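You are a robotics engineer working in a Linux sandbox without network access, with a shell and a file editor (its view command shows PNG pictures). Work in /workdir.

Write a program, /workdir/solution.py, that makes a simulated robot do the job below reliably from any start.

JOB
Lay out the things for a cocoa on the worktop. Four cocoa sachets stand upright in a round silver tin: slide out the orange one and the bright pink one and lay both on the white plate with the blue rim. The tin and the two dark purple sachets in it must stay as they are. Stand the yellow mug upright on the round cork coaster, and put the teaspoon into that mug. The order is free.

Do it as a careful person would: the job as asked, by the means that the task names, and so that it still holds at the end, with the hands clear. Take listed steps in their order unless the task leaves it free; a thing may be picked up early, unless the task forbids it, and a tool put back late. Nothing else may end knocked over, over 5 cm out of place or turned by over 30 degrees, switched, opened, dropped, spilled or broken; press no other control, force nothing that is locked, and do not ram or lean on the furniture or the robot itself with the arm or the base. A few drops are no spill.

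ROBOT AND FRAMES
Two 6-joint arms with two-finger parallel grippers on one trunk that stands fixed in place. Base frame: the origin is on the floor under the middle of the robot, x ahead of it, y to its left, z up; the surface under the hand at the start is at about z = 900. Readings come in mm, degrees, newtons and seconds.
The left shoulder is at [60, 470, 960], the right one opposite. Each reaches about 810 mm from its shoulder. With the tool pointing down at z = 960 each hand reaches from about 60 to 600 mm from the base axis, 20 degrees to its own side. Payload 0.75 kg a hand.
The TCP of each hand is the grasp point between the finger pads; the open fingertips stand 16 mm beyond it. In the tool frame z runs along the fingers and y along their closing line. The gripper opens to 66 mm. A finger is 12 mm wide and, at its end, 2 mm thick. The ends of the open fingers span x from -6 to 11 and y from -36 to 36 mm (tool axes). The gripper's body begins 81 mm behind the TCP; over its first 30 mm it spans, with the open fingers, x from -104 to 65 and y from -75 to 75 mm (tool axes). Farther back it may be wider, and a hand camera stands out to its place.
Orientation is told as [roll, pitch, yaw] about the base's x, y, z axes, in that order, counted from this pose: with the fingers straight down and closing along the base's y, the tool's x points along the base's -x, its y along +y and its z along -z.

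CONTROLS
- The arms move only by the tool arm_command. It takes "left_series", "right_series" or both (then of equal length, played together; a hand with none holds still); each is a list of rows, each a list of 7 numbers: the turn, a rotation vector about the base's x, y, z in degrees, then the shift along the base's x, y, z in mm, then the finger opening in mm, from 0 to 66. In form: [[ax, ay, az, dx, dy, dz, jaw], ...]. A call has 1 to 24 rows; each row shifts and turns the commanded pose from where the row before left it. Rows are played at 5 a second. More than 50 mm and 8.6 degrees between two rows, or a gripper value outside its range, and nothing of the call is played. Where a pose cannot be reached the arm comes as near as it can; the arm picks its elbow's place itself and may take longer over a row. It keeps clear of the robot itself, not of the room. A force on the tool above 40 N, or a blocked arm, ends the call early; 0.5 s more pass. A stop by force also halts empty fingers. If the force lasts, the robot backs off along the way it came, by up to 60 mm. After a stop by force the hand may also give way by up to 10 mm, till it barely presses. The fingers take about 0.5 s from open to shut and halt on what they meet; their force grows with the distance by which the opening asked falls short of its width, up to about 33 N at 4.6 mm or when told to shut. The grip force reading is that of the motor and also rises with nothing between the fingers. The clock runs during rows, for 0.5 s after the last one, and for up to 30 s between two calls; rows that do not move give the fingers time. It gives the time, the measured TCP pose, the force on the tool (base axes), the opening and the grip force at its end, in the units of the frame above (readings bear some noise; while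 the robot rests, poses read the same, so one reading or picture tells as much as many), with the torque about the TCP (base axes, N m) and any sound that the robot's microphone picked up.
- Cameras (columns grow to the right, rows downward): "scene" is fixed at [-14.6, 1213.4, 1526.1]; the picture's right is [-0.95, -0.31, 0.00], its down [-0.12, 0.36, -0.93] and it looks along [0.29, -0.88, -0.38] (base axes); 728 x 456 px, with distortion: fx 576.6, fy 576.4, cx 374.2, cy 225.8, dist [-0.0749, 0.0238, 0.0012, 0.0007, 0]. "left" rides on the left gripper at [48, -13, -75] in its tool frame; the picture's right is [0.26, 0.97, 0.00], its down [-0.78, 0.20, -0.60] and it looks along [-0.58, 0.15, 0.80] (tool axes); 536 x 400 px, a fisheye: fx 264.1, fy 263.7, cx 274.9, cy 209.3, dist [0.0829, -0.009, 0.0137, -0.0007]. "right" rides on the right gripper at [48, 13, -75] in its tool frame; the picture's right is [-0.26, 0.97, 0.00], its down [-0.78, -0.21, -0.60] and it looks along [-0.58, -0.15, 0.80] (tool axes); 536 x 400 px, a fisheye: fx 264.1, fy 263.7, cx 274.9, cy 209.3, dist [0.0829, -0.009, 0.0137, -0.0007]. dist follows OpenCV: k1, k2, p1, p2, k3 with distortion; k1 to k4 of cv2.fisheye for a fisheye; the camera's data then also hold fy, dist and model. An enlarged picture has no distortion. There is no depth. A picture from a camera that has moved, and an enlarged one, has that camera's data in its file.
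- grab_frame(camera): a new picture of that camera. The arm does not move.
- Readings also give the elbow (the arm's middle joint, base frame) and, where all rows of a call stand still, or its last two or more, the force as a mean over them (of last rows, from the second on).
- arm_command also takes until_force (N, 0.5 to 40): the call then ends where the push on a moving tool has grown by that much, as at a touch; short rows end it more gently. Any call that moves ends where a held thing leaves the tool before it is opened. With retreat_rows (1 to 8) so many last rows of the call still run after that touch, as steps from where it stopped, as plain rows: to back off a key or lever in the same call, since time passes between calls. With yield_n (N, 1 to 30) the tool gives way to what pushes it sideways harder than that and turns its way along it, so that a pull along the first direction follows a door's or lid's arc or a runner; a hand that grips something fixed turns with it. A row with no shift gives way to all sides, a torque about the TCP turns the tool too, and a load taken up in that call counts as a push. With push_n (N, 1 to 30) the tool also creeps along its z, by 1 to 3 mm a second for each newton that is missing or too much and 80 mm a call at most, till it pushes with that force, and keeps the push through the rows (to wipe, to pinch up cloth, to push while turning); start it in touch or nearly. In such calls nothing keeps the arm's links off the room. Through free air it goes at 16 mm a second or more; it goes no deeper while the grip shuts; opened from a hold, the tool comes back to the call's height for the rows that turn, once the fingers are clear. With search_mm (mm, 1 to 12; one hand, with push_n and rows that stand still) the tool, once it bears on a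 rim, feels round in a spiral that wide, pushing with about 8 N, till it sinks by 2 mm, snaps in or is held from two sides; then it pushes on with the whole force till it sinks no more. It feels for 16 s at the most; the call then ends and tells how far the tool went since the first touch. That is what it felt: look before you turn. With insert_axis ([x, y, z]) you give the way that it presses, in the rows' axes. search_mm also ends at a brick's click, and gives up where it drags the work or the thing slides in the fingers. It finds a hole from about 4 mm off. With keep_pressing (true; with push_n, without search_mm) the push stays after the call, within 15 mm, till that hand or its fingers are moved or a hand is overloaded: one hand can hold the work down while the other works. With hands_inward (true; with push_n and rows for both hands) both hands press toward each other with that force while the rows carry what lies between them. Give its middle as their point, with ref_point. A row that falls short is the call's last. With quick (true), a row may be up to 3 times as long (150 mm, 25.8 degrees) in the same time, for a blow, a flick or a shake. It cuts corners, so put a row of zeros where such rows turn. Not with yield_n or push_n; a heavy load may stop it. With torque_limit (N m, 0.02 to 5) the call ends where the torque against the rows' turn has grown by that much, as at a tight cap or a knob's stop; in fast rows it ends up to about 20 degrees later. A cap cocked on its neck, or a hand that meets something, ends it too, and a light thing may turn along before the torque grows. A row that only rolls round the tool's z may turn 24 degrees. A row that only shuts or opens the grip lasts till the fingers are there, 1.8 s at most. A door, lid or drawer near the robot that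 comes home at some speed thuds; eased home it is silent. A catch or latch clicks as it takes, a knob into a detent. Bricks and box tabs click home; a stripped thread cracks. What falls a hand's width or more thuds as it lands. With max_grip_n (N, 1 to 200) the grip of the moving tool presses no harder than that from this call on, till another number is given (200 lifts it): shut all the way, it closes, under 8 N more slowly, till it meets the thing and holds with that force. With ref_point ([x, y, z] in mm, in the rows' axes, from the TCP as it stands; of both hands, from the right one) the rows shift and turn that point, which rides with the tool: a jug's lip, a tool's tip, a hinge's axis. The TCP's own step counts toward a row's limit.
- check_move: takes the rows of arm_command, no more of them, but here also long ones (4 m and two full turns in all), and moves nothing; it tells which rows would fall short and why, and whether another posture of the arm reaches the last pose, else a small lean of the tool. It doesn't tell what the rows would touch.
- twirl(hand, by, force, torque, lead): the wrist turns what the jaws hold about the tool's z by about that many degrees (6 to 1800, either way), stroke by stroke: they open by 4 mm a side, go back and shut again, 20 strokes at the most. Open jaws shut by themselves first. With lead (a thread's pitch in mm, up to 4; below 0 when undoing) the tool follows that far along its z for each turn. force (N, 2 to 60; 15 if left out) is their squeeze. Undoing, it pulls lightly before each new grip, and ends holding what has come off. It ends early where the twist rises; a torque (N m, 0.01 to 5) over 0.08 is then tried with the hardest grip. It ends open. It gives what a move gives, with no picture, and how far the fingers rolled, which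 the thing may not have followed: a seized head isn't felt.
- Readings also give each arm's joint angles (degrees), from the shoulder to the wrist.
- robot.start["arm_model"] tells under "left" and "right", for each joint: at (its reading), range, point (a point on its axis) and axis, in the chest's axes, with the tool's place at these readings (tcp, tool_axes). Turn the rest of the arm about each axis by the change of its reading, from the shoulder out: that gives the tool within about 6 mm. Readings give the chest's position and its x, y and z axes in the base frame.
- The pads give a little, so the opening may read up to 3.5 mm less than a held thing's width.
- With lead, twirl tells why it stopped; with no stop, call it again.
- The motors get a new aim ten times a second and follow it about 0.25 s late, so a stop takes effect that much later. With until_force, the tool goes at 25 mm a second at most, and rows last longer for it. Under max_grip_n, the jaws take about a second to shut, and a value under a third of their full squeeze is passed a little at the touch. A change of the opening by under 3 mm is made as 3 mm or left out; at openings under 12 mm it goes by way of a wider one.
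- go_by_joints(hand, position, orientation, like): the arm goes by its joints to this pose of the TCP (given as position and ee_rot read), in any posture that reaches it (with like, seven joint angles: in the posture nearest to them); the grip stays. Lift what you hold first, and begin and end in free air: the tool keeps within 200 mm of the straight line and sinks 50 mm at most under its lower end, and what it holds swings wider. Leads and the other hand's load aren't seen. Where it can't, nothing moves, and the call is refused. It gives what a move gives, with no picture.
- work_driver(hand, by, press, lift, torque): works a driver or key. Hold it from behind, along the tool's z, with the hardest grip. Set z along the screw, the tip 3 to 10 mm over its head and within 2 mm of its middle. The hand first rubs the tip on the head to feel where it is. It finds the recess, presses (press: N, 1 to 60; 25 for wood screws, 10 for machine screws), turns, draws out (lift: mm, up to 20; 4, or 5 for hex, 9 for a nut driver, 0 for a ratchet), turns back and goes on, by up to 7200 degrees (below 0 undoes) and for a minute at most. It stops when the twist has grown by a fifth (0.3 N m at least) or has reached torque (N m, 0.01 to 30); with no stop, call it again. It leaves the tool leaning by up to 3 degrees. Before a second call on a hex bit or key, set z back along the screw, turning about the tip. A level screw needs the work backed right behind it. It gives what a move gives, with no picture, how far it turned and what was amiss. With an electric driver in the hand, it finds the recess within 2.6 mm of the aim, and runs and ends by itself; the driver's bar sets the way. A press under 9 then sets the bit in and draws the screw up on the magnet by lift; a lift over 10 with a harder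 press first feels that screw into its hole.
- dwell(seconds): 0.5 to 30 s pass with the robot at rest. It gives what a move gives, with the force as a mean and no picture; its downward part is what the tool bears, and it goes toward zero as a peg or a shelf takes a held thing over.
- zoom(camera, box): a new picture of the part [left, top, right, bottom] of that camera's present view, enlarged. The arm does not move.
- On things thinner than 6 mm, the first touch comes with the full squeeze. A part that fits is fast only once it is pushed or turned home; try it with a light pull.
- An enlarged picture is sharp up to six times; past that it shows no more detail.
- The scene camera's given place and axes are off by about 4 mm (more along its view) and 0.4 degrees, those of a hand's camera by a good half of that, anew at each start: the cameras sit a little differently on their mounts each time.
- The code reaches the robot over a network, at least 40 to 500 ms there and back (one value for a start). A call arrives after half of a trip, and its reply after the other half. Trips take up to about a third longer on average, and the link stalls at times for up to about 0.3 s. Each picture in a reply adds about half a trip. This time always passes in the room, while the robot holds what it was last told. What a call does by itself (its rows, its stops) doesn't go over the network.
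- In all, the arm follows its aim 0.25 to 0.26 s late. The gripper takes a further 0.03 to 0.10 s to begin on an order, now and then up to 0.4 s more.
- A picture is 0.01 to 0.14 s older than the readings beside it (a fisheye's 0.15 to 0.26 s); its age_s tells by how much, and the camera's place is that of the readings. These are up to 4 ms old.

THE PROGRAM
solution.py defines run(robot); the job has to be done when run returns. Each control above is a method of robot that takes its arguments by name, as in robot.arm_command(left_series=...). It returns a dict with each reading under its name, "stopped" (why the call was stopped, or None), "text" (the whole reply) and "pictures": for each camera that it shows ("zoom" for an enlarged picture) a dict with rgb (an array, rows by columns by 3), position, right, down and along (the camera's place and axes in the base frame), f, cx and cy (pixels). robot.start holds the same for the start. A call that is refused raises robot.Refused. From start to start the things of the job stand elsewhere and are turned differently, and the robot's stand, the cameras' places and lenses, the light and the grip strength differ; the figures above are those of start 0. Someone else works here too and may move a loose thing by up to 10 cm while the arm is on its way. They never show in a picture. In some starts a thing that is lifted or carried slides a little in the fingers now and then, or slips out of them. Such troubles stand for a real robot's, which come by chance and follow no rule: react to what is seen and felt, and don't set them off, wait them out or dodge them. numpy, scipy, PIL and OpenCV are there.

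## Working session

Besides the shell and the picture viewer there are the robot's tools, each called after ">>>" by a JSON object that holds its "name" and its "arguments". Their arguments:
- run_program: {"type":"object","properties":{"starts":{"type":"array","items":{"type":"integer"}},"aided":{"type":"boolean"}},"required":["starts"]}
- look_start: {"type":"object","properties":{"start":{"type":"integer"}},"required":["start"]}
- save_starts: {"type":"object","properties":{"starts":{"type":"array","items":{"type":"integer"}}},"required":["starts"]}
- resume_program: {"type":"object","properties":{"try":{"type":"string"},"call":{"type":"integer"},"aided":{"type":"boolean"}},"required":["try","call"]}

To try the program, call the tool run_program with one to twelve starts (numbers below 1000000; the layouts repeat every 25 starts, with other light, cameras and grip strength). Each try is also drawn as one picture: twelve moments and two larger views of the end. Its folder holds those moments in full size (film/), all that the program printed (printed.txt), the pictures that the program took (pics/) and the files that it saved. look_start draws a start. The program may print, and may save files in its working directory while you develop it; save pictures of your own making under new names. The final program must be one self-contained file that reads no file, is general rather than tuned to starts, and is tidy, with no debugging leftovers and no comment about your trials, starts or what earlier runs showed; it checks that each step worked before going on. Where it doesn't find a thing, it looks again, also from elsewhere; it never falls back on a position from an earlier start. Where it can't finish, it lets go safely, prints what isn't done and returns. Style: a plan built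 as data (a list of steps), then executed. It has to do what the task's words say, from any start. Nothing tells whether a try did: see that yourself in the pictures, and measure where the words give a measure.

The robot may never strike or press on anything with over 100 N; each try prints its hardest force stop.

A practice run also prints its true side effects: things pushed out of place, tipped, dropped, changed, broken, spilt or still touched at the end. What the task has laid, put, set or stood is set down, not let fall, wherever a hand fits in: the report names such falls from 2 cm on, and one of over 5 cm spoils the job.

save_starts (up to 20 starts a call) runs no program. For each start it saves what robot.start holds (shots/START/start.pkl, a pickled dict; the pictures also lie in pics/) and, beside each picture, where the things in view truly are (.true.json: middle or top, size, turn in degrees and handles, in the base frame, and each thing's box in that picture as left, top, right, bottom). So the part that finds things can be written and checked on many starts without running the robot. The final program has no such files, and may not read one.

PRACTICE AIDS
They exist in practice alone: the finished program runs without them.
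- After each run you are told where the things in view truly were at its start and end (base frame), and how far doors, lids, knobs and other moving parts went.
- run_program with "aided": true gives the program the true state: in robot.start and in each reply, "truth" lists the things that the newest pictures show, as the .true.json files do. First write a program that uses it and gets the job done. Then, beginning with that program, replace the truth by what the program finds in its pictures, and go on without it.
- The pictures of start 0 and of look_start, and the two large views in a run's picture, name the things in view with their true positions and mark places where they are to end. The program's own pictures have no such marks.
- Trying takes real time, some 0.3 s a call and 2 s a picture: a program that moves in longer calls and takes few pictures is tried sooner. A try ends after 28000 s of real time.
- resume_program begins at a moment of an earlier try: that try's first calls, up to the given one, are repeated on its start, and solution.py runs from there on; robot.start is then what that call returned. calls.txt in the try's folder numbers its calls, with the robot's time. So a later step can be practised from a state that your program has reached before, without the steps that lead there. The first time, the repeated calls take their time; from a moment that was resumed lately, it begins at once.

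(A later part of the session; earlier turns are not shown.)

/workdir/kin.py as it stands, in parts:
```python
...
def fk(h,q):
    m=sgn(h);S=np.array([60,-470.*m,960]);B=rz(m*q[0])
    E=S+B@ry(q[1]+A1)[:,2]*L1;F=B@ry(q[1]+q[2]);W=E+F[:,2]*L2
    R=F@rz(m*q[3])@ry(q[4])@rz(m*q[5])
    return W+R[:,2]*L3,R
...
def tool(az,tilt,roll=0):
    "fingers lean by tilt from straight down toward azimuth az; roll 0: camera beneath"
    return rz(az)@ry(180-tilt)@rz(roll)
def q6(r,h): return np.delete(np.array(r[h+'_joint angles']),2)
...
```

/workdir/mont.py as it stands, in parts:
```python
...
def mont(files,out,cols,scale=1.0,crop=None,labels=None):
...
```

```bash
cd /workdir && cat vis.py && cat t6.py && cat t10.py && cat mont.py && cat summ.py
```

```text
from lib import *
from scipy import ndimage
class View:
    def __init__(s,p,R=None,t=None):
        s.p=p;s.R=camR(p) if R is None else R;s.t=np.array(p['position'],float) if t is None else t
        rgb=p['rgb'].astype(np.float32);h,w=rgb.shape[:2]
        sm=cv2.GaussianBlur(rgb,(0,0),0.7)
        px=sm[::4,::4].reshape(-1,3);mx=px.max(1);sat=1-px.min(1)/(mx+1)
        ok=(sat<0.22)&(mx>0.55*np.percentile(mx,95))&(mx<252)
        s.white=np.median(px[ok],0) if ok.sum()>50 else np.full(3,200.)
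        s.img=sm/s.white.astype(np.float32)
    def pix(s,X): return proj(s.p,X.reshape(-1,3),s.R,s.t).reshape(*X.shape[:-1],2).astype(np.float32)
    def sample(s,X):
        uv=s.pix(X);o=cv2.remap(s.img,uv[...,0],uv[...,1],cv2.INTER_LINEAR,borderMode=cv2.BORDER_REPLICATE)
        h,w=s.img.shape[:2]
        ok=(uv[...,0]>1)&(uv[...,0]<w-2)&(uv[...,1]>1)&(uv[...,1]<h-2)
        return o,ok
    def rays(s,X):
        d=(X-s.t)@s.R;return d/np.linalg.norm(d,axis=-1,keepdims=True)
def ramp(x,a,b): return np.clip((x-a)/(b-a),0,1)
def hsv(c):
    o=cv2.cvtColor(np.ascontiguousarray(c,np.float32),cv2.COLOR_RGB2HSV);return o[...,0],o[...,1],o[...,2]
def hue_in(h,c,w,soft=5): return ramp(np.abs((h-c+180)%360-180),w+soft,w)
def f_cork(c):
    h,s,v=hsv(c);return hue_in(h,35,7)*ramp(s,.05,.42)*ramp(s,.85,.75)*ramp(v,.4,.55)
def f_blue(c):
    h,s,v=hsv(c);return hue_in(h,205,20,15)*ramp(s,.05,.4)*ramp(v,.3,.45)
def f_yellow(c):
    h,s,v=hsv(c);return hue_in(h,49,6,4)*ramp(s,.15,.55)*ramp(v,.25,.4)
def f_tin(c):
    h,s,v=hsv(c);return np.maximum(ramp(c[...,1],.6,.25),hue_in(h,330,65)*ramp(s,.25,.6))
def plane(xr,yr,z,res):
    X,Y=np.meshgrid(np.arange(xr[0],xr[1],res),np.arange(yr[0],yr[1],res),indexing='ij')
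    return np.stack([X,Y,np.full(X.shape,z)],-1).astype(float)
def hough(v,f,z,r,c,span,sign=1,res=1.5,scales=np.arange(.85,1.2,.03),band=0):
    P=plane((c[0]-span-r*1.3,c[0]+span+r*1.3),(c[1]-span-r*1.3,c[1]+span+r*1.3),z,res)
    im,ok=v.sample(P);F=f(im).astype(np.float32);F=cv2.GaussianBlur(F,(0,0),1)
    gx=cv2.Sobel(F,cv2.CV_32F,0,1,ksize=3)/8*ok;gy=cv2.Sobel(F,cv2.CV_32F,1,0,ksize=3)/8*ok
    best=(-1,)
    for sc in scales:
        rr=r*sc/res;n=int(rr+4);a,b=np.mgrid[-n:n+1,-n:n+1];d=np.hypot(a,b)+1e-9
        w=np.exp(-.5*((d-rr)/1.2)**2)/(2*np.pi*rr)
        S=-sign*(cv2.filter2D(gx,-1,(w*a/d).astype(np.float32),borderType=cv2.BORDER_CONSTANT)+cv2.filter2D(gy,-1,(w*b/d).astype(np.float32),borderType=cv2.BORDER_CONSTANT))
        S[np.hypot(P[...,0]-c[0],P[...,1]-c[1])>span]=-1
        i=np.unravel_index(S.argmax(),S.shape)
        if S[i]>best[0]: best=(S[i],P[i][:2],r*sc)
    return best
def edge(F,ok,sign,minc=.35):
    "subsample place of the strongest step along rows"
    g=-sign*ndimage.gaussian_filter1d(F,2,axis=1,order=1,mode='nearest');n=F.shape[1]
    i=np.clip(g.argmax(1),1,n-2);k=np.arange(len(F));a,b,c=g[k,i-1],g[k,i],g[k,i+1]
    x=i+np.clip(.5*(a-c)/np.minimum(a-2*b+c,-1e-9),-1,1)
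    lo=np.clip(i-6,0,n-1);hi=np.clip(i+6,0,n-1)
    good=(sign*(F[k,lo]-F[k,hi])>minc)&ok.all(1)&(i>2)&(i<n-3)
    return x,good,lo,hi
def ring(v,f,z,c,r,sign=1,w=7,outside=None,n=120):
    a=np.arange(n)*2*np.pi/n;u=np.c_[np.cos(a),np.sin(a)];rad=np.full(n,float(r))
    B=np.c_[np.ones(n),u,np.cos(2*a),np.sin(2*a)]
    for wid in (w,w*.6):
        t=np.linspace(-wid,wid,41);Rr=rad[:,None]+t
        X=np.concatenate([c+Rr[...,None]*u[:,None],np.full((n,41,1),z)],-1)
        im,ok=v.sample(X);x,good,lo,hi=edge(f(im),ok,sign)
        if outside is not None: good&=outside(im[np.arange(n),np.clip(hi+3,0,40)])
        re=rad+np.interp(x,np.arange(41),t)
        if good.sum()<12: return np.zeros((0,3))
        wt=good*1.
        for _ in range(8):
            co=np.linalg.solve(B.T@(B*wt[:,None])+np.diag([.01,.01,.01,.5,.5]),B.T@(wt*(re-r)));e=re-r-B@co;wt=good/(1+(e/.7)**2)
        rad=r+B@co
    good&=np.abs(e)<1.2
    return np.c_[c+re[:,None]*u,np.full(n,z)][good]
def front(v):
    P=plane((200,330),(-300,600),900,1.0)[:,::8].transpose(1,0,2);im,ok=v.sample(P)
    F=ramp(im[...,2],.35,.85);warm=(im[...,0]-im[...,2])
    g=ndimage.gaussian_filter1d(F,1.5,axis=1,order=1)
    pts=[]
    for k in range(len(F)):
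        for i in np.nonzero((g[k,1:-1]>g[k,:-2])&(g[k,1:-1]>=g[k,2:])&(g[k,1:-1]>.08))[0]+1:
            if i>5 and i<len(g[k])-6 and ok[k,i-5:i+6].all() and warm[k,i-4:i+2].max()>.12:
                a,b,c=g[k,i-1:i+2];pts.append(P[k,i]+[.5*(a-c)/(a-2*b+c),0,0])
    pts=np.array(pts).reshape(-1,3)
    if len(pts)<10: return pts[:0]
    best=np.zeros(len(pts),bool);rng=np.random.default_rng(0)
    for _ in range(200):
        a,b=pts[rng.choice(len(pts),2,False)]
        if abs(a[1]-b[1])<50: continue
        m=(a[0]-b[0])/(a[1]-b[1])
        if abs(m)>.15: continue
        i=np.abs(a[0]+m*(pts[:,1]-a[1])-pts[:,0])<1.5
        if i.sum()>best.sum(): best=i
    return pts[best] if best.sum()>10 else pts[:0]
bright=lambda c:(c.min(-1)>.55)
def observe(v,T):
    O={}
    for name,f,z,r,sign,out,th in [('coaster',f_cork,903,50,1,bright,.2),('plate',f_blue,917,78,-1,None,.1),('tin',f_tin,1015,40,1,lambda c:c.min(-1)>.4,.3),('mug',f_yellow,988,33,-1,None,.2)]:
        if v.t[2]<z+50: continue
        d=np.r_[T[name],z]-v.t
        if -d[2]/np.linalg.norm(d)<.55: continue
        sc,c,rr=hough(v,f,z,r,np.array(T[name]),45,sign)
        if sc<th: continue
        X=ring(v,f,z,c,rr,sign,7 if r>45 else 4,out)
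        if len(X)>20: O[name]=(X,v.rays(X),sc,rr)
    X=front(v)
    if len(X): O['front']=(X,v.rays(X),1,0)
    return O
def draw(v,O):
    im=v.p['rgb'].copy()
    for k,o in O.items():
        for u in v.pix(o[0]): cv2.circle(im,(int(round(u[0])),int(round(u[1]))),1,(0,255,0),-1)
    return im
from lib import *
from kin import *
from scipy.optimize import least_squares
import sys
np.set_printoptions(precision=2,suppress=True,linewidth=200)
obs=pickle.load(open('obs4.pkl','rb'))
T=dict(coaster=np.array((312,-74)),plate=np.array((381,347)),tin=np.array((420,50)),mug=np.array((401-19*np.cos(34*D),-256-19*np.sin(34*D))))
def res_view(R,t,O,g):
    out=[]
    for k,o in O.items():
        d=o[1]@R.T
        z={'coaster':903,'plate':g[0],'tin':1015,'mug':987,'front':900}[k]
        l=(z-t[2])/d[:,2];X=(t+d*l[:,None])[:,:2]
        if k=='front': e=X[:,0]-g[1]-g[2]*X[:,1]/1000;n=np.array([[1.,0]])
        else:
            c=T[k]+(g[7:9] if k=='mug' else g[9:11] if k=='plate' else 0);v=X-c;r=np.linalg.norm(v,axis=1);n=v/r[:,None]
            if k=='plate': a=np.arctan2(v[:,1],v[:,0]);e=r-g[3]-g[4]*np.cos(2*a)-g[5]*np.sin(2*a)
            elif k=='mug': e=r-g[6]
            elif k=='tin': e=r-g[11]
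            else: e=r-g[12]-2*np.abs((d[:,:2]*n).sum(1)/d[:,2])
        dn=(d[:,:2]*n).sum(1)
        out.append(e/l*264*np.abs(d[:,2])/np.hypot(dn,d[:,2]))
    return np.concatenate(out)
g0=np.array([917,262,0,78,0,0,32,0,0,0,0,39.5,50]);gs=np.array([3,10,5,5,4,4,3,2,2,2,2,1,.3])
def torques(h,q):
    "gravity torque per joint, from rough link masses"
    def U(q):
        m=sgn(h);B=rz(m*q[0]);u=B@ry(q[1]+A1)[:,2];f=B@ry(q[1]+q[2])[:,2];p,R=fk(h,q)
        E=u*L1;W=E+f*L2
        return 9.81e-3*(0.8*(E*.65)[2]+0.74*(E+f*170)[2]+0.75*(W+R[:,2]*100-R[:,0]*12)[2])
    return np.array([(U(q+np.eye(6)[j]*.1)-U(q-np.eye(6)[j]*.1))/(.2*D) for j in range(6)])
def run(mode):
    pre=[]
    for h,R,t,q,O in obs:
        p,Rt=fk(h,q);pre.append((Rt.T@R,Rt.T@(t-p),torques(h,q)))
    NP=24;n=len(obs)
    ps=np.r_[[3]*6,np.array([1,1,1,3,5,1])*(1 if mode>0 else 1e-4),[.25]*3,[2]*3,[1.5]*3,[5]*3] if mode!=1 else np.r_[[3]*6,[1,1,1,3,5,1],[.25]*3,[2]*3,[1e-4]*6]
    if mode==0: ps[18:]=1e-4
    if mode==3: ps[18:]=1e-4
    def pose(i,x):
        h,R,t,q,O=obs[i];a=x[13+(h=='right')*NP:][:NP];Rc,tc,tau=pre[i]
        dq=a[:6]-a[6:12]*tau
        if mode==3: dq=dq+x[13+2*NP+6*i:][:6]
        p,Rt=fk(h,q+dq);Rb=Rot.from_rotvec(a[18:21]*D).as_matrix();S=np.array([60,-470*sgn(h),900])
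        p=Rb@(p-S)+S+a[21:24];Rt=Rb@Rt
        return Rt@Rc@Rot.from_rotvec(a[12:15]*D).as_matrix(),p+Rt@(tc+a[15:18]),p,Rt
    def f(x,parts=False):
        r=[res_view(*pose(i,x)[:2],obs[i][4],x[:13]) for i in range(n)]
        if parts: return r
        r=np.concatenate(r);r=np.sign(r)*np.sqrt(np.log1p(r**2/c**2))*c
        return np.r_[r,(x[:13]-g0)/gs,x[13:13+2*NP]/np.r_[ps,ps],x[13+2*NP:]/.5]
    x=np.r_[g0,np.zeros(2*NP+(6*n if mode==3 else 0))]
    for c in (10,1): x=least_squares(f,x,max_nfev=15,x_scale=np.r_[gs,ps,ps,np.ones(len(x)-13-2*NP)]).x
    r=f(x,True);print('mode',mode,'median',np.median(np.abs(np.concatenate(r))).round(3),np.array([np.median(np.abs(a)) for a in r]))
    print(' g',x[:13])
    for k in range(2): print(' ',x[13+k*NP:][:NP])
    if mode==3:
        for i in range(n):
            h,R,t,q,O=obs[i];Rc,tc,p,Rt=pose(i,x);p0,R0=fk(h,q)
            print(h,q.round(),'dq',x[13+2*NP+6*i:][:6],'dp',(p-p0).round(1),'dR',Rot.from_matrix(Rt@R0.T).as_rotvec(degrees=True).round(1),list(O))
for m in (0,1,2,3): run(m)
from vis import *
from kin import *
from scipy.optimize import least_squares
from mont import mont
np.set_printoptions(precision=2,suppress=True,linewidth=200)
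def camnom(h):
    m=sgn(h);C=np.array([[-.2566*m,.9665,0],[-.7755,-.206*m,-.597],[-.577,-.153*m,.802]]).T
    u,s,vt=np.linalg.svd(C);return u@vt,np.array([47.6,12.7*m,-75.])
def lines(g,jaw):
    xa,xb,zt,y0,dxa,dyi,dxb,dyo,th=g;out=[]
    for s in (-1,1):
        y=jaw/2+y0
        out+=[(np.array([xa,s*y,zt]),np.array([dxa,s*dyi,-1]),(3,25),np.array([-1,-s*.5,0])),(np.array([xa,s*y,zt]),np.array([1.,0,0]),(2.5,xb-xa-2.5),np.array([0,-s,0.])),(np.array([xb,s*(y+th),zt]),np.array([dxb,s*dyo,-1]),(3,25),np.array([1,0,1.]))]
    return out
g0=np.array([-4,7,16,0,-.38,.09,.3,.38,1.5])
def find(p,h,jaw,g,dt,w):
    Rc,tc=camnom(h);tc=tc+dt;v=View(p,Rc,tc);O=[]
    for k,(a,d,(l0,l1),o) in enumerate(lines(g,jaw)):
        if jaw<30 and k%3<2 and (k//3*2-1)==sgn(h): continue
        P=a+d*np.linspace(l0,l1,12)[:,None];m=np.cross(d,P-tc);m/=np.linalg.norm(m,axis=1,keepdims=True);m*=np.sign(m@o)[:,None]
        t=np.linspace(-w,w,41);X=P[:,None]+m[:,None]*t[:,None];im,ok=v.sample(X)
        x,good,lo,hi=edge(np.minimum(im.mean(-1),1),ok,-1,.3)
        E=P+m*np.interp(x,np.arange(41),t)[:,None]
        O.append((k,v.rays(E[good])))
    return O
def res(O,h,jaw,g,dt):
    Rc,tc=camnom(h);tc=tc+dt;Ls=lines(g,jaw);out=[]
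    for k,r in O:
        a,d=Ls[k][:2];n=np.cross(d,a-tc);n/=np.linalg.norm(n);out.append(r@Rc.T@n*264)
    return np.concatenate(out)
data=[];gi=0;rep=[]
for s in range(25):
    d,tr=load_start(s)
    for h in ('left','right'):
        P=d['pictures'][h];data.append((P,h,66,gi));gi+=1
        p,R=fk(h,np.delete(d['arm_model'][h]['at'],2));rep.append((P['position']-p)@R-camnom(h)[1])
for run,st in (('005_start4',4),('003_start2',2),('004_start3',3)):
    for e in pickle.load(open(f'runs/{run}/log.pkl','rb')):
        if e[0]=='move': last=e[2]
        if e[0]=='grab' and last[e[1]+'_opening']>15: data.append((e[2]['pictures'][e[1]],e[1],last[e[1]+'_opening'],st*2+(e[1]=='right')))
x=np.r_[g0,np.zeros(3*gi)]
for w,c in ((7,5),(4,1),(2.5,.5)):
    obs=[find(p,h,j,x[:9],x[9+3*i:][:3],w) for p,h,j,i in data]
    from scipy.sparse import lil_matrix
    f=lambda x:np.r_[np.concatenate([res(O,h,j,x[:9],x[9+3*i:][:3]) for O,(p,h,j,i) in zip(obs,data)]),x[9:]/2*.5,(x[:9]-g0)/[3,3,3,1,.2,.1,.2,.1,1]]
    n=[sum(len(r) for k,r in O) for O in obs];S=lil_matrix((sum(n)+len(x),len(x)));o=0
    for k,(p,h,j,i) in zip(n,data): S[o:o+k,:9]=1;S[o:o+k,9+3*i:12+3*i]=1;o+=k
    for k in range(3*gi): S[o+k,9+k]=1
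    for k in range(9): S[o+3*gi+k,k]=1
    x=least_squares(f,x,loss='soft_l1',f_scale=c,jac_sparsity=S,max_nfev=30).x
    print(x[:9],np.median(np.abs(f(x)[:sum(n)])),np.mean(n))
dt=x[9:].reshape(-1,3);print('mean',dt[::2].mean(0),dt[1::2].mean(0),'std',dt.std(0))
for i in range(12): print(i//2,dt[i],rep[i])
import sys
from PIL import Image, ImageDraw
def mont(files,out,cols,scale=1.0,crop=None,labels=None):
    ims=[Image.open(f).convert('RGB') if isinstance(f,str) else Image.fromarray(f) for f in files]
    if crop: ims=[i.crop(crop) for i in ims]
    ims=[i.resize((int(i.width*scale),int(i.height*scale)),Image.LANCZOS) for i in ims]
    w=max(i.width for i in ims);h=max(i.height for i in ims)
    rows=(len(ims)+cols-1)//cols
    M=Image.new('RGB',(w*cols,h*rows))
    for k,i in enumerate(ims):
        M.paste(i,((k%cols)*w,(k//cols)*h))
        l=labels[k] if labels else (files[k][-28:] if isinstance(files[k],str) else str(k))
        ImageDraw.Draw(M).text(((k%cols)*w+3,(k//cols)*h+3),l,fill=(0,255,0))
    M.save(out)
if __name__=='__main__':
    mont(sys.argv[4:],sys.argv[1],int(sys.argv[2]),float(sys.argv[3]))
import json,glob,pickle,sys
import numpy as np
for s in range(25):
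    try: d=pickle.load(open(f'shots/{s}/start.pkl','rb'))
    except: continue
    th={}
    seen=set()
    for c in ['scene','left','right']:
        for t in json.load(open(f'shots/{s}/pics/000_{c}.true.json'))['things']:
            k=(t['name'],tuple(t['centre']))
            if k in seen: continue
            seen.add(k); th.setdefault(t['name'],[]).append(t)
    print('---',s,d['left_position'],d['right_position'],d['chest position'],d['scene']['position'] if 'scene' in d else '')
    for n in ['sachet tin','cocoa sachet','side plate','mug','cork coaster','teaspoon','air fryer','toaster']:
        for t in th.get(n,[]):
            print('  ',n,t['centre'],t.get('size'),t.get('yaw'),t.get('tilt'),t.get('handles',''))
    print('   others', [n for n in th if n not in ['sachet tin','cocoa sachet','side plate','mug','cork coaster','teaspoon','air fryer','toaster'] and not n.startswith(('air fryer','toaster'))])
```

```bash
cd /workdir && python3 summ.py | grep -v others | grep -v "air fryer\|toaster\|sachet" | cut -c1-170 | head -140; python3 -c "
import pickle,json
d=pickle.load(open('shots/3/start.pkl','rb'));print(d.keys());print({k:v for k,v in d['pictures']['left'].items() if k!='rgb'})
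print(json.dumps(json.load(open('shots/3/pics/000_left.true.json')))[:2500])
"; ls runs/005_start4; cat solution.py | tail -30
```

```text
--- 0 [268.9, 111.0, 1173.8] [265.6, -117.4, 1174.8] [0.0, -0.1, 960.1] 
   side plate [365.0, 324.0, 910.0] [190.0, 181.0, 20.0] 157.0 0 
   mug [381.0, -262.0, 944.0] [116.0, 78.0, 88.0] -66.0 0 [[401.0, -308.0, 950.0]]
   cork coaster [403.0, -107.0, 902.0] [100.0, 100.0, 5.0] 85.0 0 
   teaspoon [282.0, 90.0, 904.0] [134.0, 24.0, 8.0] 98.0 0 
--- 1 [300.2, 469.8, 1170.1] [255.0, -138.3, 1174.6] [0.0, 0.0, 960.1] 
   side plate [371.0, 346.0, 910.0] [190.0, 181.0, 20.0] -23.0 0 
   mug [385.0, -251.0, 944.0] [116.0, 78.0, 88.0] -109.0 0 [[369.0, -299.0, 950.0]]
   cork coaster [450.0, -77.0, 902.0] [100.0, 100.0, 5.0] 45.0 0 
   teaspoon [316.0, 65.0, 904.0] [134.0, 24.0, 8.0] 66.0 0 
--- 2 [263.0, 123.6, 1174.1] [268.3, -110.2, 1174.2] [0.1, 0.0, 960.0] 
   side plate [351.0, 391.0, 910.0] [190.0, 181.0, 20.0] 88.0 0 
   mug [375.0, -183.0, 944.0] [116.0, 78.0, 88.0] -4.0 0 [[425.0, -187.0, 950.0]]
   cork coaster [398.0, -75.0, 902.0] [100.0, 100.0, 5.0] -92.0 0 
   teaspoon [295.0, 146.0, 904.0] [134.0, 24.0, 8.0] 74.0 0 
--- 3 [267.4, 114.2, 1174.9] [274.1, -96.2, 1174.2] [0.1, 0.0, 960.1] 
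   side plate [381.0, 347.0, 910.0] [190.0, 181.0, 20.0] -75.0 0 
   mug [401.0, -256.0, 944.0] [116.0, 78.0, 88.0] 34.0 0 [[442.0, -228.0, 950.0]]
   cork coaster [312.0, -74.0, 902.0] [100.0, 100.0, 5.0] 17.0 0 
   teaspoon [286.0, 97.0, 904.0] [134.0, 24.0, 8.0] -85.0 0 
--- 4 [263.9, 121.9, 1175.2] [265.3, -116.9, 1174.8] [0.1, -0.0, 960.0] 
   side plate [359.0, 335.0, 910.0] [190.0, 181.0, 20.0] -143.0 0 
   mug [339.0, -254.0, 944.0] [116.0, 78.0, 88.0] -167.0 0 [[291.0, -265.0, 950.0]]
   cork coaster [457.0, -97.0, 902.0] [100.0, 100.0, 5.0] 89.0 0 
   teaspoon [334.0, 101.0, 904.0] [134.0, 24.0, 8.0] 78.0 0 
--- 5 [265.0, 118.6, 1174.4] [257.6, -133.8, 1174.8] [-0.1, -0.2, 959.9] 
   side plate [354.0, 394.0, 910.0] [190.0, 181.0, 20.0] 152.0 0 
   mug [370.0, -256.0, 944.0] [116.0, 78.0, 88.0] 83.0 0 [[377.0, -207.0, 950.0]]
   cork coaster [432.0, -98.0, 902.0] [100.0, 100.0, 5.0] 52.0 0 
   teaspoon [305.0, 74.0, 904.0] [134.0, 24.0, 8.0] -87.0 0 
--- 6 [300.7, 469.2, 1173.0] [263.1, -122.7, 1174.4] [-0.0, 0.2, 960.0] 
   side plate [342.0, 341.0, 910.0] [190.0, 181.0, 20.0] -4.0 0 
   mug [430.0, -261.0, 944.0] [116.0, 78.0, 88.0] -81.0 0 [[438.0, -310.0, 950.0]]
   cork coaster [425.0, -82.0, 902.0] [100.0, 100.0, 5.0] -47.0 0 
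   teaspoon [371.0, 140.0, 904.0] [134.0, 24.0, 8.0] 180.0 0 
--- 7 [300.5, 469.9, 1158.0] [300.5, -470.3, 1158.1] [-0.0, -0.1, 960.0] 
   side plate [348.0, 362.0, 910.0] [190.0, 181.0, 20.0] 100.0 0 
   mug [460.0, -223.0, 944.0] [116.0, 78.0, 88.0] 124.0 0 [[432.0, -181.0, 950.0]]
   cork coaster [337.0, -77.0, 902.0] [100.0, 100.0, 5.0] 84.0 0 
   teaspoon [300.0, 99.0, 904.0] [134.0, 24.0, 8.0] -93.0 0 
--- 8 [258.9, 130.4, 1174.7] [272.2, -100.8, 1174.4] [0.0, 0.1, 959.9] 
   side plate [394.0, 353.0, 910.0] [190.0, 181.0, 20.0] 170.0 0 
   mug [416.0, -230.0, 944.0] [116.0, 78.0, 88.0] 126.0 0 [[387.0, -189.0, 950.0]]
   cork coaster [327.0, -84.0, 902.0] [100.0, 100.0, 5.0] -162.0 0 
   teaspoon [356.0, 173.0, 904.0] [134.0, 24.0, 8.0] 20.0 0 
--- 9 [256.8, 135.7, 1175.0] [300.5, -470.3, 1158.0] [-0.1, -0.2, 959.9] 
   side plate [346.0, 369.0, 910.0] [190.0, 181.0, 20.0] 87.0 0 
   mug [434.0, -255.0, 944.0] [116.0, 78.0, 88.0] -48.0 0 [[468.0, -292.0, 950.0]]
   cork coaster [362.0, -70.0, 902.0] [100.0, 100.0, 5.0] -75.0 0 
   teaspoon [370.0, 176.0, 904.0] [134.0, 24.0, 8.0] -116.0 0 
--- 10 [262.9, 122.6, 1174.6] [270.5, -105.3, 1174.4] [0.0, 0.1, 960.0] 
   side plate [368.0, 344.0, 910.0] [190.0, 181.0, 20.0] -150.0 0 
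   mug [322.0, -176.0, 944.0] [116.0, 78.0, 88.0] -100.0 0 [[314.0, -225.0, 950.0]]
   cork coaster [447.0, -96.0, 902.0] [100.0, 100.0, 5.0] 17.0 0 
   teaspoon [302.0, 103.0, 904.0] [134.0, 24.0, 8.0] -68.0 0 
--- 11 [300.8, 470.2, 1172.4] [301.7, -186.1, 1175.0] [0.0, 0.1, 960.0] 
   side plate [359.0, 259.0, 910.0] [190.0, 181.0, 20.0] 71.0 0 
   mug [326.0, -288.0, 944.0] [116.0, 78.0, 88.0] 2.0 0 [[376.0, -286.0, 950.0]]
   cork coaster [351.0, -140.0, 902.0] [100.0, 100.0, 5.0] 0.0 0 
   teaspoon [336.0, 52.0, 904.0] [134.0, 24.0, 8.0] 74.0 0 
--- 12 [305.3, 180.6, 1174.4] [262.8, -122.9, 1174.4] [0.1, -0.0, 959.8] 
   side plate [387.0, 389.0, 910.0] [190.0, 181.0, 20.0] -101.0 0 
   mug [321.0, -225.0, 944.0] [116.0, 78.0, 88.0] 20.0 0 [[368.0, -208.0, 950.0]]
   cork coaster [422.0, -85.0, 902.0] [100.0, 100.0, 5.0] -44.0 0 
   teaspoon [366.0, 163.0, 904.0] [134.0, 24.0, 8.0] -139.0 0 
--- 13 [300.4, 470.1, 1171.8] [293.8, -198.5, 1175.4] [0.0, -0.1, 960.0] 
   side plate [364.0, 283.0, 910.0] [190.0, 181.0, 20.0] 23.0 0 
   mug [451.0, -292.0, 944.0] [116.0, 78.0, 88.0] 125.0 0 [[423.0, -251.0, 950.0]]
   cork coaster [453.0, -127.0, 902.0] [100.0, 100.0, 5.0] -156.0 0 
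   teaspoon [281.0, 10.0, 904.0] [134.0, 24.0, 8.0] -84.0 0 
--- 14 [255.0, 139.0, 1174.8] [269.9, -108.0, 1174.6] [-0.2, -0.1, 960.1] 
   side plate [394.0, 352.0, 910.0] [190.0, 181.0, 20.0] -170.0 0 
   mug [352.0, -216.0, 944.0] [116.0, 78.0, 88.0] -130.0 0 [[320.0, -254.0, 950.0]]
   cork coaster [314.0, -36.0, 902.0] [100.0, 100.0, 5.0] -46.0 0 
   teaspoon [422.0, 195.0, 904.0] [134.0, 24.0, 8.0] 7.0 0 
--- 15 [300.3, 469.7, 1171.2] [257.5, -133.5, 1174.5] [0.0, -0.2, 959.9] 
   side plate [344.0, 314.0, 910.0] [190.0, 181.0, 20.0] -78.0 0 
   mug [484.0, -220.0, 944.0] [116.0, 78.0, 88.0] -92.0 0 [[482.0, -270.0, 950.0]]
   cork coaster [346.0, -135.0, 902.0] [100.0, 100.0, 5.0] 160.0 0 
   teaspoon [318.0, 46.0, 904.0] [134.0, 24.0, 8.0] 91.0 0 
--- 16 [266.7, 114.4, 1174.6] [263.2, -122.5, 1174.3] [-0.1, -0.1, 960.0] 
   side plate [369.0, 313.0, 910.0] [190.0, 181.0, 20.0] 158.0 0 
   mug [462.0, -229.0, 944.0] [116.0, 78.0, 88.0] 90.0 0 [[462.0, -179.0, 950.0]]
   cork coaster [358.0, -94.0, 902.0] [100.0, 100.0, 5.0] -16.0 0 
   teaspoon [307.0, 73.0, 904.0] [134.0, 24.0, 8.0] 90.0 0 
--- 17 [271.5, 103.3, 1174.2] [255.6, -136.6, 1175.1] [-0.0, -0.0, 960.1] 
   side plate [365.0, 305.0, 910.0] [190.0, 181.0, 20.0] -92.0 0 
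   mug [375.0, -248.0, 944.0] [116.0, 78.0, 88.0] -90.0 0 [[376.0, -298.0, 950.0]]
   cork coaster [471.0, -80.0, 902.0] [100.0, 100.0, 5.0] -169.0 0 
   teaspoon [301.0, 28.0, 904.0] [134.0, 24.0, 8.0] 90.0 0 
--- 18 [269.5, 109.1, 1174.1] [272.6, -99.9, 1174.4] [0.0, -0.1, 959.9] 
   side plate [344.0, 290.0, 910.0] [190.0, 181.0, 20.0] 178.0 0 
   mug [373.0, -268.0, 944.0] [116.0, 78.0, 88.0] 8.0 0 [[422.0, -261.0, 950.0]]
   cork coaster [340.0, -77.0, 902.0] [100.0, 100.0, 5.0] 180.0 0 
   teaspoon [319.0, 150.0, 904.0] [134.0, 24.0, 8.0] 174.0 0 
--- 19 [306.6, 179.1, 1174.9] [263.5, -121.7, 1174.7] [0.1, -0.1, 960.2] 
   side plate [340.0, 360.0, 910.0] [190.0, 181.0, 20.0] -91.0 0 
   mug [395.0, -234.0, 944.0] [116.0, 78.0, 88.0] -159.0 0 [[348.0, -252.0, 950.0]]
   cork coaster [363.0, -68.0, 902.0] [100.0, 100.0, 5.0] -103.0 0 
   teaspoon [342.0, 137.0, 904.0] [134.0, 24.0, 8.0] -5.0 0 
--- 20 [264.2, 121.3, 1174.9] [270.5, -105.9, 1174.3] [-0.0, 0.2, 960.1] 
   side plate [366.0, 297.0, 910.0] [190.0, 181.0, 20.0] -20.0 0 
   mug [438.0, -237.0, 944.0] [116.0, 78.0, 88.0] -124.0 0 [[410.0, -279.0, 950.0]]
   cork coaster [413.0, -81.0, 902.0] [100.0, 100.0, 5.0] -131.0 0 
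   teaspoon [279.0, 61.0, 904.0] [134.0, 24.0, 8.0] 85.0 0 
--- 21 [300.0, 470.7, 1170.6] [261.3, -126.8, 1174.5] [-0.2, -0.1, 960.0] 
   side plate [367.0, 419.0, 910.0] [190.0, 181.0, 20.0] -57.0 0 
   mug [433.0, -255.0, 944.0] [116.0, 78.0, 88.0] 159.0 0 [[386.0, -237.0, 950.0]]
   cork coaster [420.0, -110.0, 902.0] [100.0, 100.0, 5.0] 56.0 0 
   teaspoon [310.0, 41.0, 904.0] [134.0, 24.0, 8.0] 109.0 0 
--- 22 [271.7, 102.6, 1174.7] [258.8, -131.1, 1174.7] [0.0, -0.2, 960.0] 
   side plate [378.0, 305.0, 910.0] [190.0, 181.0, 20.0] 62.0 0 
   mug [411.0, -201.0, 944.0] [116.0, 78.0, 88.0] -91.0 0 [[409.0, -251.0, 950.0]]
   cork coaster [380.0, -80.0, 902.0] [100.0, 100.0, 5.0] 180.0 0 
   teaspoon [341.0, 81.0, 904.0] [134.0, 24.0, 8.0] -92.0 0 
--- 23 [258.9, 131.9, 1174.8] [300.7, -470.4, 1158.6] [0.1, -0.0, 960.0] 
   side plate [403.0, 356.0, 910.0] [190.0, 181.0, 20.0] 91.0 0 
   mug [399.0, -178.0, 944.0] [116.0, 78.0, 88.0] 0.0 0 [[449.0, -178.0, 950.0]]
   cork coaster [397.0, -13.0, 902.0] [100.0, 100.0, 5.0] 13.0 0 
   teaspoon [384.0, 184.0, 904.0] [134.0, 24.0, 8.0] -1.0 0 
--- 24 [269.8, 108.6, 1174.2] [261.5, -126.5, 1174.1] [0.0, 0.1, 959.9] 
   side plate [347.0, 262.0, 910.0] [190.0, 181.0, 20.0] -4.0 0 
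   mug [392.0, -230.0, 944.0] [116.0, 78.0, 88.0] -161.0 0 [[345.0, -246.0, 950.0]]
   cork coaster [438.0, -65.0, 902.0] [100.0, 100.0, 5.0] -167.0 0 
   teaspoon [331.0, 127.0, 904.0] [134.0, 24.0, 8.0] -3.0 0 
dict_keys(['stopped', 'text', 'time', 'left_position', 'left_ee_rot', 'left_contact_force', 'left_torque', 'left_opening', 'left_gripper_force', 'left_joint angles', 'left_elbow', 'right_position', 'right_ee_rot', 'right_contact_force', 'right_torque', 'right_opening', 'right_gripper_force', 'right_joint angles', 'right_elbow', 'chest position', 'chest axes', 'pictures', 'arm_model'])
{'position': array([ 219.8,  101.8, 1249.5]), 'right': array([-0.2545,  0.967 ,  0.0101]), 'down': array([0.7787, 0.1987, 0.5951]), 'along': array([ 0.5734,  0.1593, -0.8036]), 'f': 264.1, 'cx': 274.9, 'cy': 209.3, 'fy': 263.7, 'dist': array([ 0.0829, -0.009 ,  0.0137, -0.0007]), 'model': 'fisheye', 'age_s': 0.187}
{"time_s": 0.0, "things": [{"name": "cocoa sachet", "centre": [399.0, 41.0, 971.0], "size": [24.0, 10.0, 135.0], "yaw": -67.0, "tilt": 0, "foot_top_z": [904.0, 1039.0], "box": [161, 170, 187, 200]}, {"name": "side plate", "centre": [381.0, 347.0, 910.0], "size": [190.0, 181.0, 20.0], "yaw": -75.0, "tilt": 0, "foot_top_z": [900.0, 920.0], "box": [332, 123, 445, 226]}, {"name": "cocoa sachet", "centre": [411.0, 71.0, 974.0], "size": [24.0, 10.0, 141.0], "yaw": -157.0, "tilt": 0, "foot_top_z": [904.0, 1045.0], "box": [185, 176, 207, 222]}, {"name": "mug", "centre": [401.0, -256.0, 944.0], "size": [116.0, 78.0, 88.0], "yaw": 34.0, "tilt": 0, "foot_top_z": [900.0, 988.0], "handles": [[442.0, -228.0, 950.0]], "box": [-55, 63, 40, 153]}, {"name": "cork coaster", "centre": [312.0, -74.0, 902.0], "size": [100.0, 100.0, 5.0], "yaw": 17.0, "tilt": 0, "foot_top_z": [900.0, 905.0], "box":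 [76, 14, 164, 107]}, {"name": "teaspoon", "centre": [286.0, 97.0, 904.0], "size": [134.0, 24.0, 8.0], "yaw": -85.0, "tilt": 0, "foot_top_z": [900.0, 908.0], "box": [196, 51, 307, 87]}, {"name": "cocoa sachet", "centre": [429.0, 29.0, 974.0], "size": [24.0, 10.0, 141.0], "yaw": 23.0, "tilt": 0, "foot_top_z": [904.0, 1045.0], "box": [150, 199, 170, 227]}, {"name": "cocoa sachet", "centre": [441.0, 59.0, 971.0], "size": [24.0, 10.0, 135.0], "yaw": 113.0, "tilt": 0, "foot_top_z": [904.0, 1039.0], "box": [169, 174, 195, 232]}, {"name": "sachet tin", "centre": [420.0, 50.0, 957.0], "size": [80.0, 80.0, 115.0], "yaw": 0.0, "tilt": 0, "foot_top_z": [900.0, 1015.0], "box": [162, 125, 226, 225]}, {"name": "air fryer timer", "centre": [561.0, 238.0, 1188.0], "handles": [[560.0, 238.0, 1190.0]], "moves": "turns", "axis": [0.33, 0.0, -0.94], "pivot": [564.0, 238.0, 1179.0], "now": 0.0, "shut_open": [0.0, 210.0], "box": [283, 392, 323, 425]}, {"name": "toaster cancel button", "centre": [540.0, -80.0, 938.0], "handles": [[538.0, -80.0, 938.0]], "moves": "slides", "axis": [1.0, 0.0, 0.0], "now": -0.0, "shut_open": [0.0, 2.0]}, {"name": "toaster browning dial", "centre": [536.0, -140.0, 938.0], "handles": [[536.0, -140.0, 938.0]], "moves": "turns", "axis": [1.0, 0.0, 0.0], "pivot": [542.0, -140.0, 938.0], "now": 100.0, "shut_open": [0.0, 250.0]}, {"name": "air fryer basket", "centre": [572.0, 250.0, 990.0], "handles": [[456.0, 250.0, 990.0]], "moves": "slides", "axis": [-1.0, 0.0, 0.0], "now": 0.0, "shut_open": [0.0, 200.0], "box": [217, 207, 378, 325]}, {"name": "air fryer heat dial", "centre": [627.
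calls.txt
film
film.png
log.pkl
pics
printed.txt
solution.py
        x=X[:,0]/r*td;y=X[:,1]/r*td
    else:
        x=X[:,0]/X[:,2];y=X[:,1]/X[:,2]
        if m=='radial':
            r2=x*x+y*y;k=1+d[0]*r2+d[1]*r2**2+d[4]*r2**3
            x,y=x*k+2*d[2]*x*y+d[3]*(r2+2*x*x), y*k+d[2]*(r2+2*y*y)+2*d[3]*x*y
    return np.c_[f*x+p['cx'],fy*y+p['cy']]
def proj(p,X,R=None,t=None):
    R=camR(p) if R is None else R; t=np.array(p['position']) if t is None else t
    return proj_c(p,(np.atleast_2d(X)-t)@R)
def run(robot):
    L=Arm(robot,'left');Rr=Arm(robot,'right');S=robot.start['pictures']['scene']
    def zs(X,r):
        u=proj(S,np.array(X,float))[0];w=r*S['f']/np.linalg.norm(np.array(X)-S['position'])
        Rr.zoom([float(max(0,u[0]-w)),float(max(0,u[1]-w)),float(u[0]+w),float(min(455,u[1]+w))],'scene')
    r=robot.go_by_joints(hand='left',position=[280,400,1130],orientation=[0,-10,0]);print(r['text'])
    L.last=r;L.p=np.array([280,400,1130.]);L.R=rpy([0,-10,0]);L.q=ik('left',L.p,L.R)
    zs([334,101,904],90);zs([345,-250,944],80);zs([359,335,910],110)
    r=robot.go_by_joints(hand='right',position=[330,-100,1100],orientation=[0,0,0]);print(r['text'])
    Rr.last=r;Rr.p=np.array([330,-100,1100.]);Rr.R=rpy([0,0,0]);Rr.q=ik('right',Rr.p,Rr.R)
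    for roll,jaw in [(8,66),(98,66),(98,24),(98,0)]:
        Rr.go([330,-100,1100],tool(0,0,-roll+16),jaw=jaw,hold=3);zs([330,-100,1190],140)
        if jaw!=24: zs([330,-100,1125],60)
    Rr.go([330,-250,1100],tool(45,20,0),jaw=66,hold=3)
    # left hand close to the spoon
    L.go([330,150,1000],tool(-50,20,50),hold=2);L.grab();L.zoom([120,0,420,260])
    L.go([345,140,950],tool(-50,20,50),hold=2);L.grab();L.zoom([120,0,420,260])
    for j in (50,35,20,10,0):
        L.line([0,0,0],jaw=j,hold=2);L.grab()
    pickle.dump(LOG,open('log.pkl','wb'))
```

```bash
cd /workdir && python3 mont.py v/a.png 3 0.8 start0/pics/000_scene.png shots/3/pics/000_left.png shots/3/pics/000_right.png && ls runs/004_start3/pics | head -80 | tr '\n' ' '
```

```text
000_left.json 000_left.png 000_right.json 000_right.png 000_scene.json 000_scene.png 004_left.json 004_left.png 006_left.json 006_left.png 009_left.json 009_left.png 011_left.json 011_left.png 015_left.json 015_left.png 018_left.json 018_left.png 020_left.json 020_left.png 023_left.json 023_left.png 024_zoom.json 024_zoom.png 025_zoom.json 025_zoom.png 049_left.json 049_left.png 051_left.json 051_left.png 054_left.json 054_left.png 058_left.json 058_left.png 061_left.json 061_left.png 062_zoom.json 062_zoom.png 064_left.json 064_left.png 067_left.json 067_left.png 071_right.json 071_right.png 073_right.json 073_right.png 076_right.json 076_right.png 080_right.json 080_right.png 083_right.json 083_right.png 085_right.json 085_right.png 087_right.json 087_right.png 092_right.json 092_right.png 094_right.json 094_right.png 097_right.json 097_right.png 099_right.json 099_right.png 
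```

View /workdir/v/a.png

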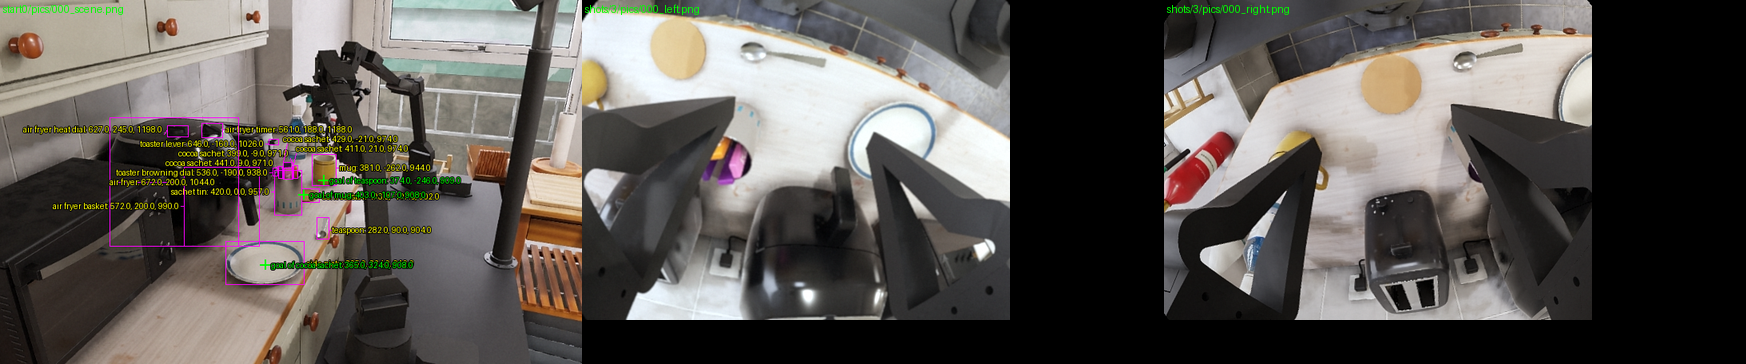

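```bash
cd /workdir && python3 -c "
from mont import mont
import pickle,numpy as np
from kin import *
L=pickle.load(open('runs/004_start3/log.pkl','rb'))
ims=[];lab=[]
for e in L:
    if e[0]=='move': last=e[2]
    if e[0]=='grab':
        h=e[1];p,R=fk(h,q6(last,h));z=R[:,2];az=np.degrees(np.arctan2(z[1],z[0]));t=np.degrees(np.arccos(-z[2]));M=tool(az,t).T@R
        ims.append(e[2]['pictures'][h]['rgb']);lab.append('%s %s az%.0f t%.0f r%.0f'%(h[0],p.round(),az,t,np.degrees(np.arctan2(M[1,0],M[0,0]))))
print(len(ims))
mont(ims[:25],'v/a.png',5,0.62,labels=lab)
"
```

```text
26
```

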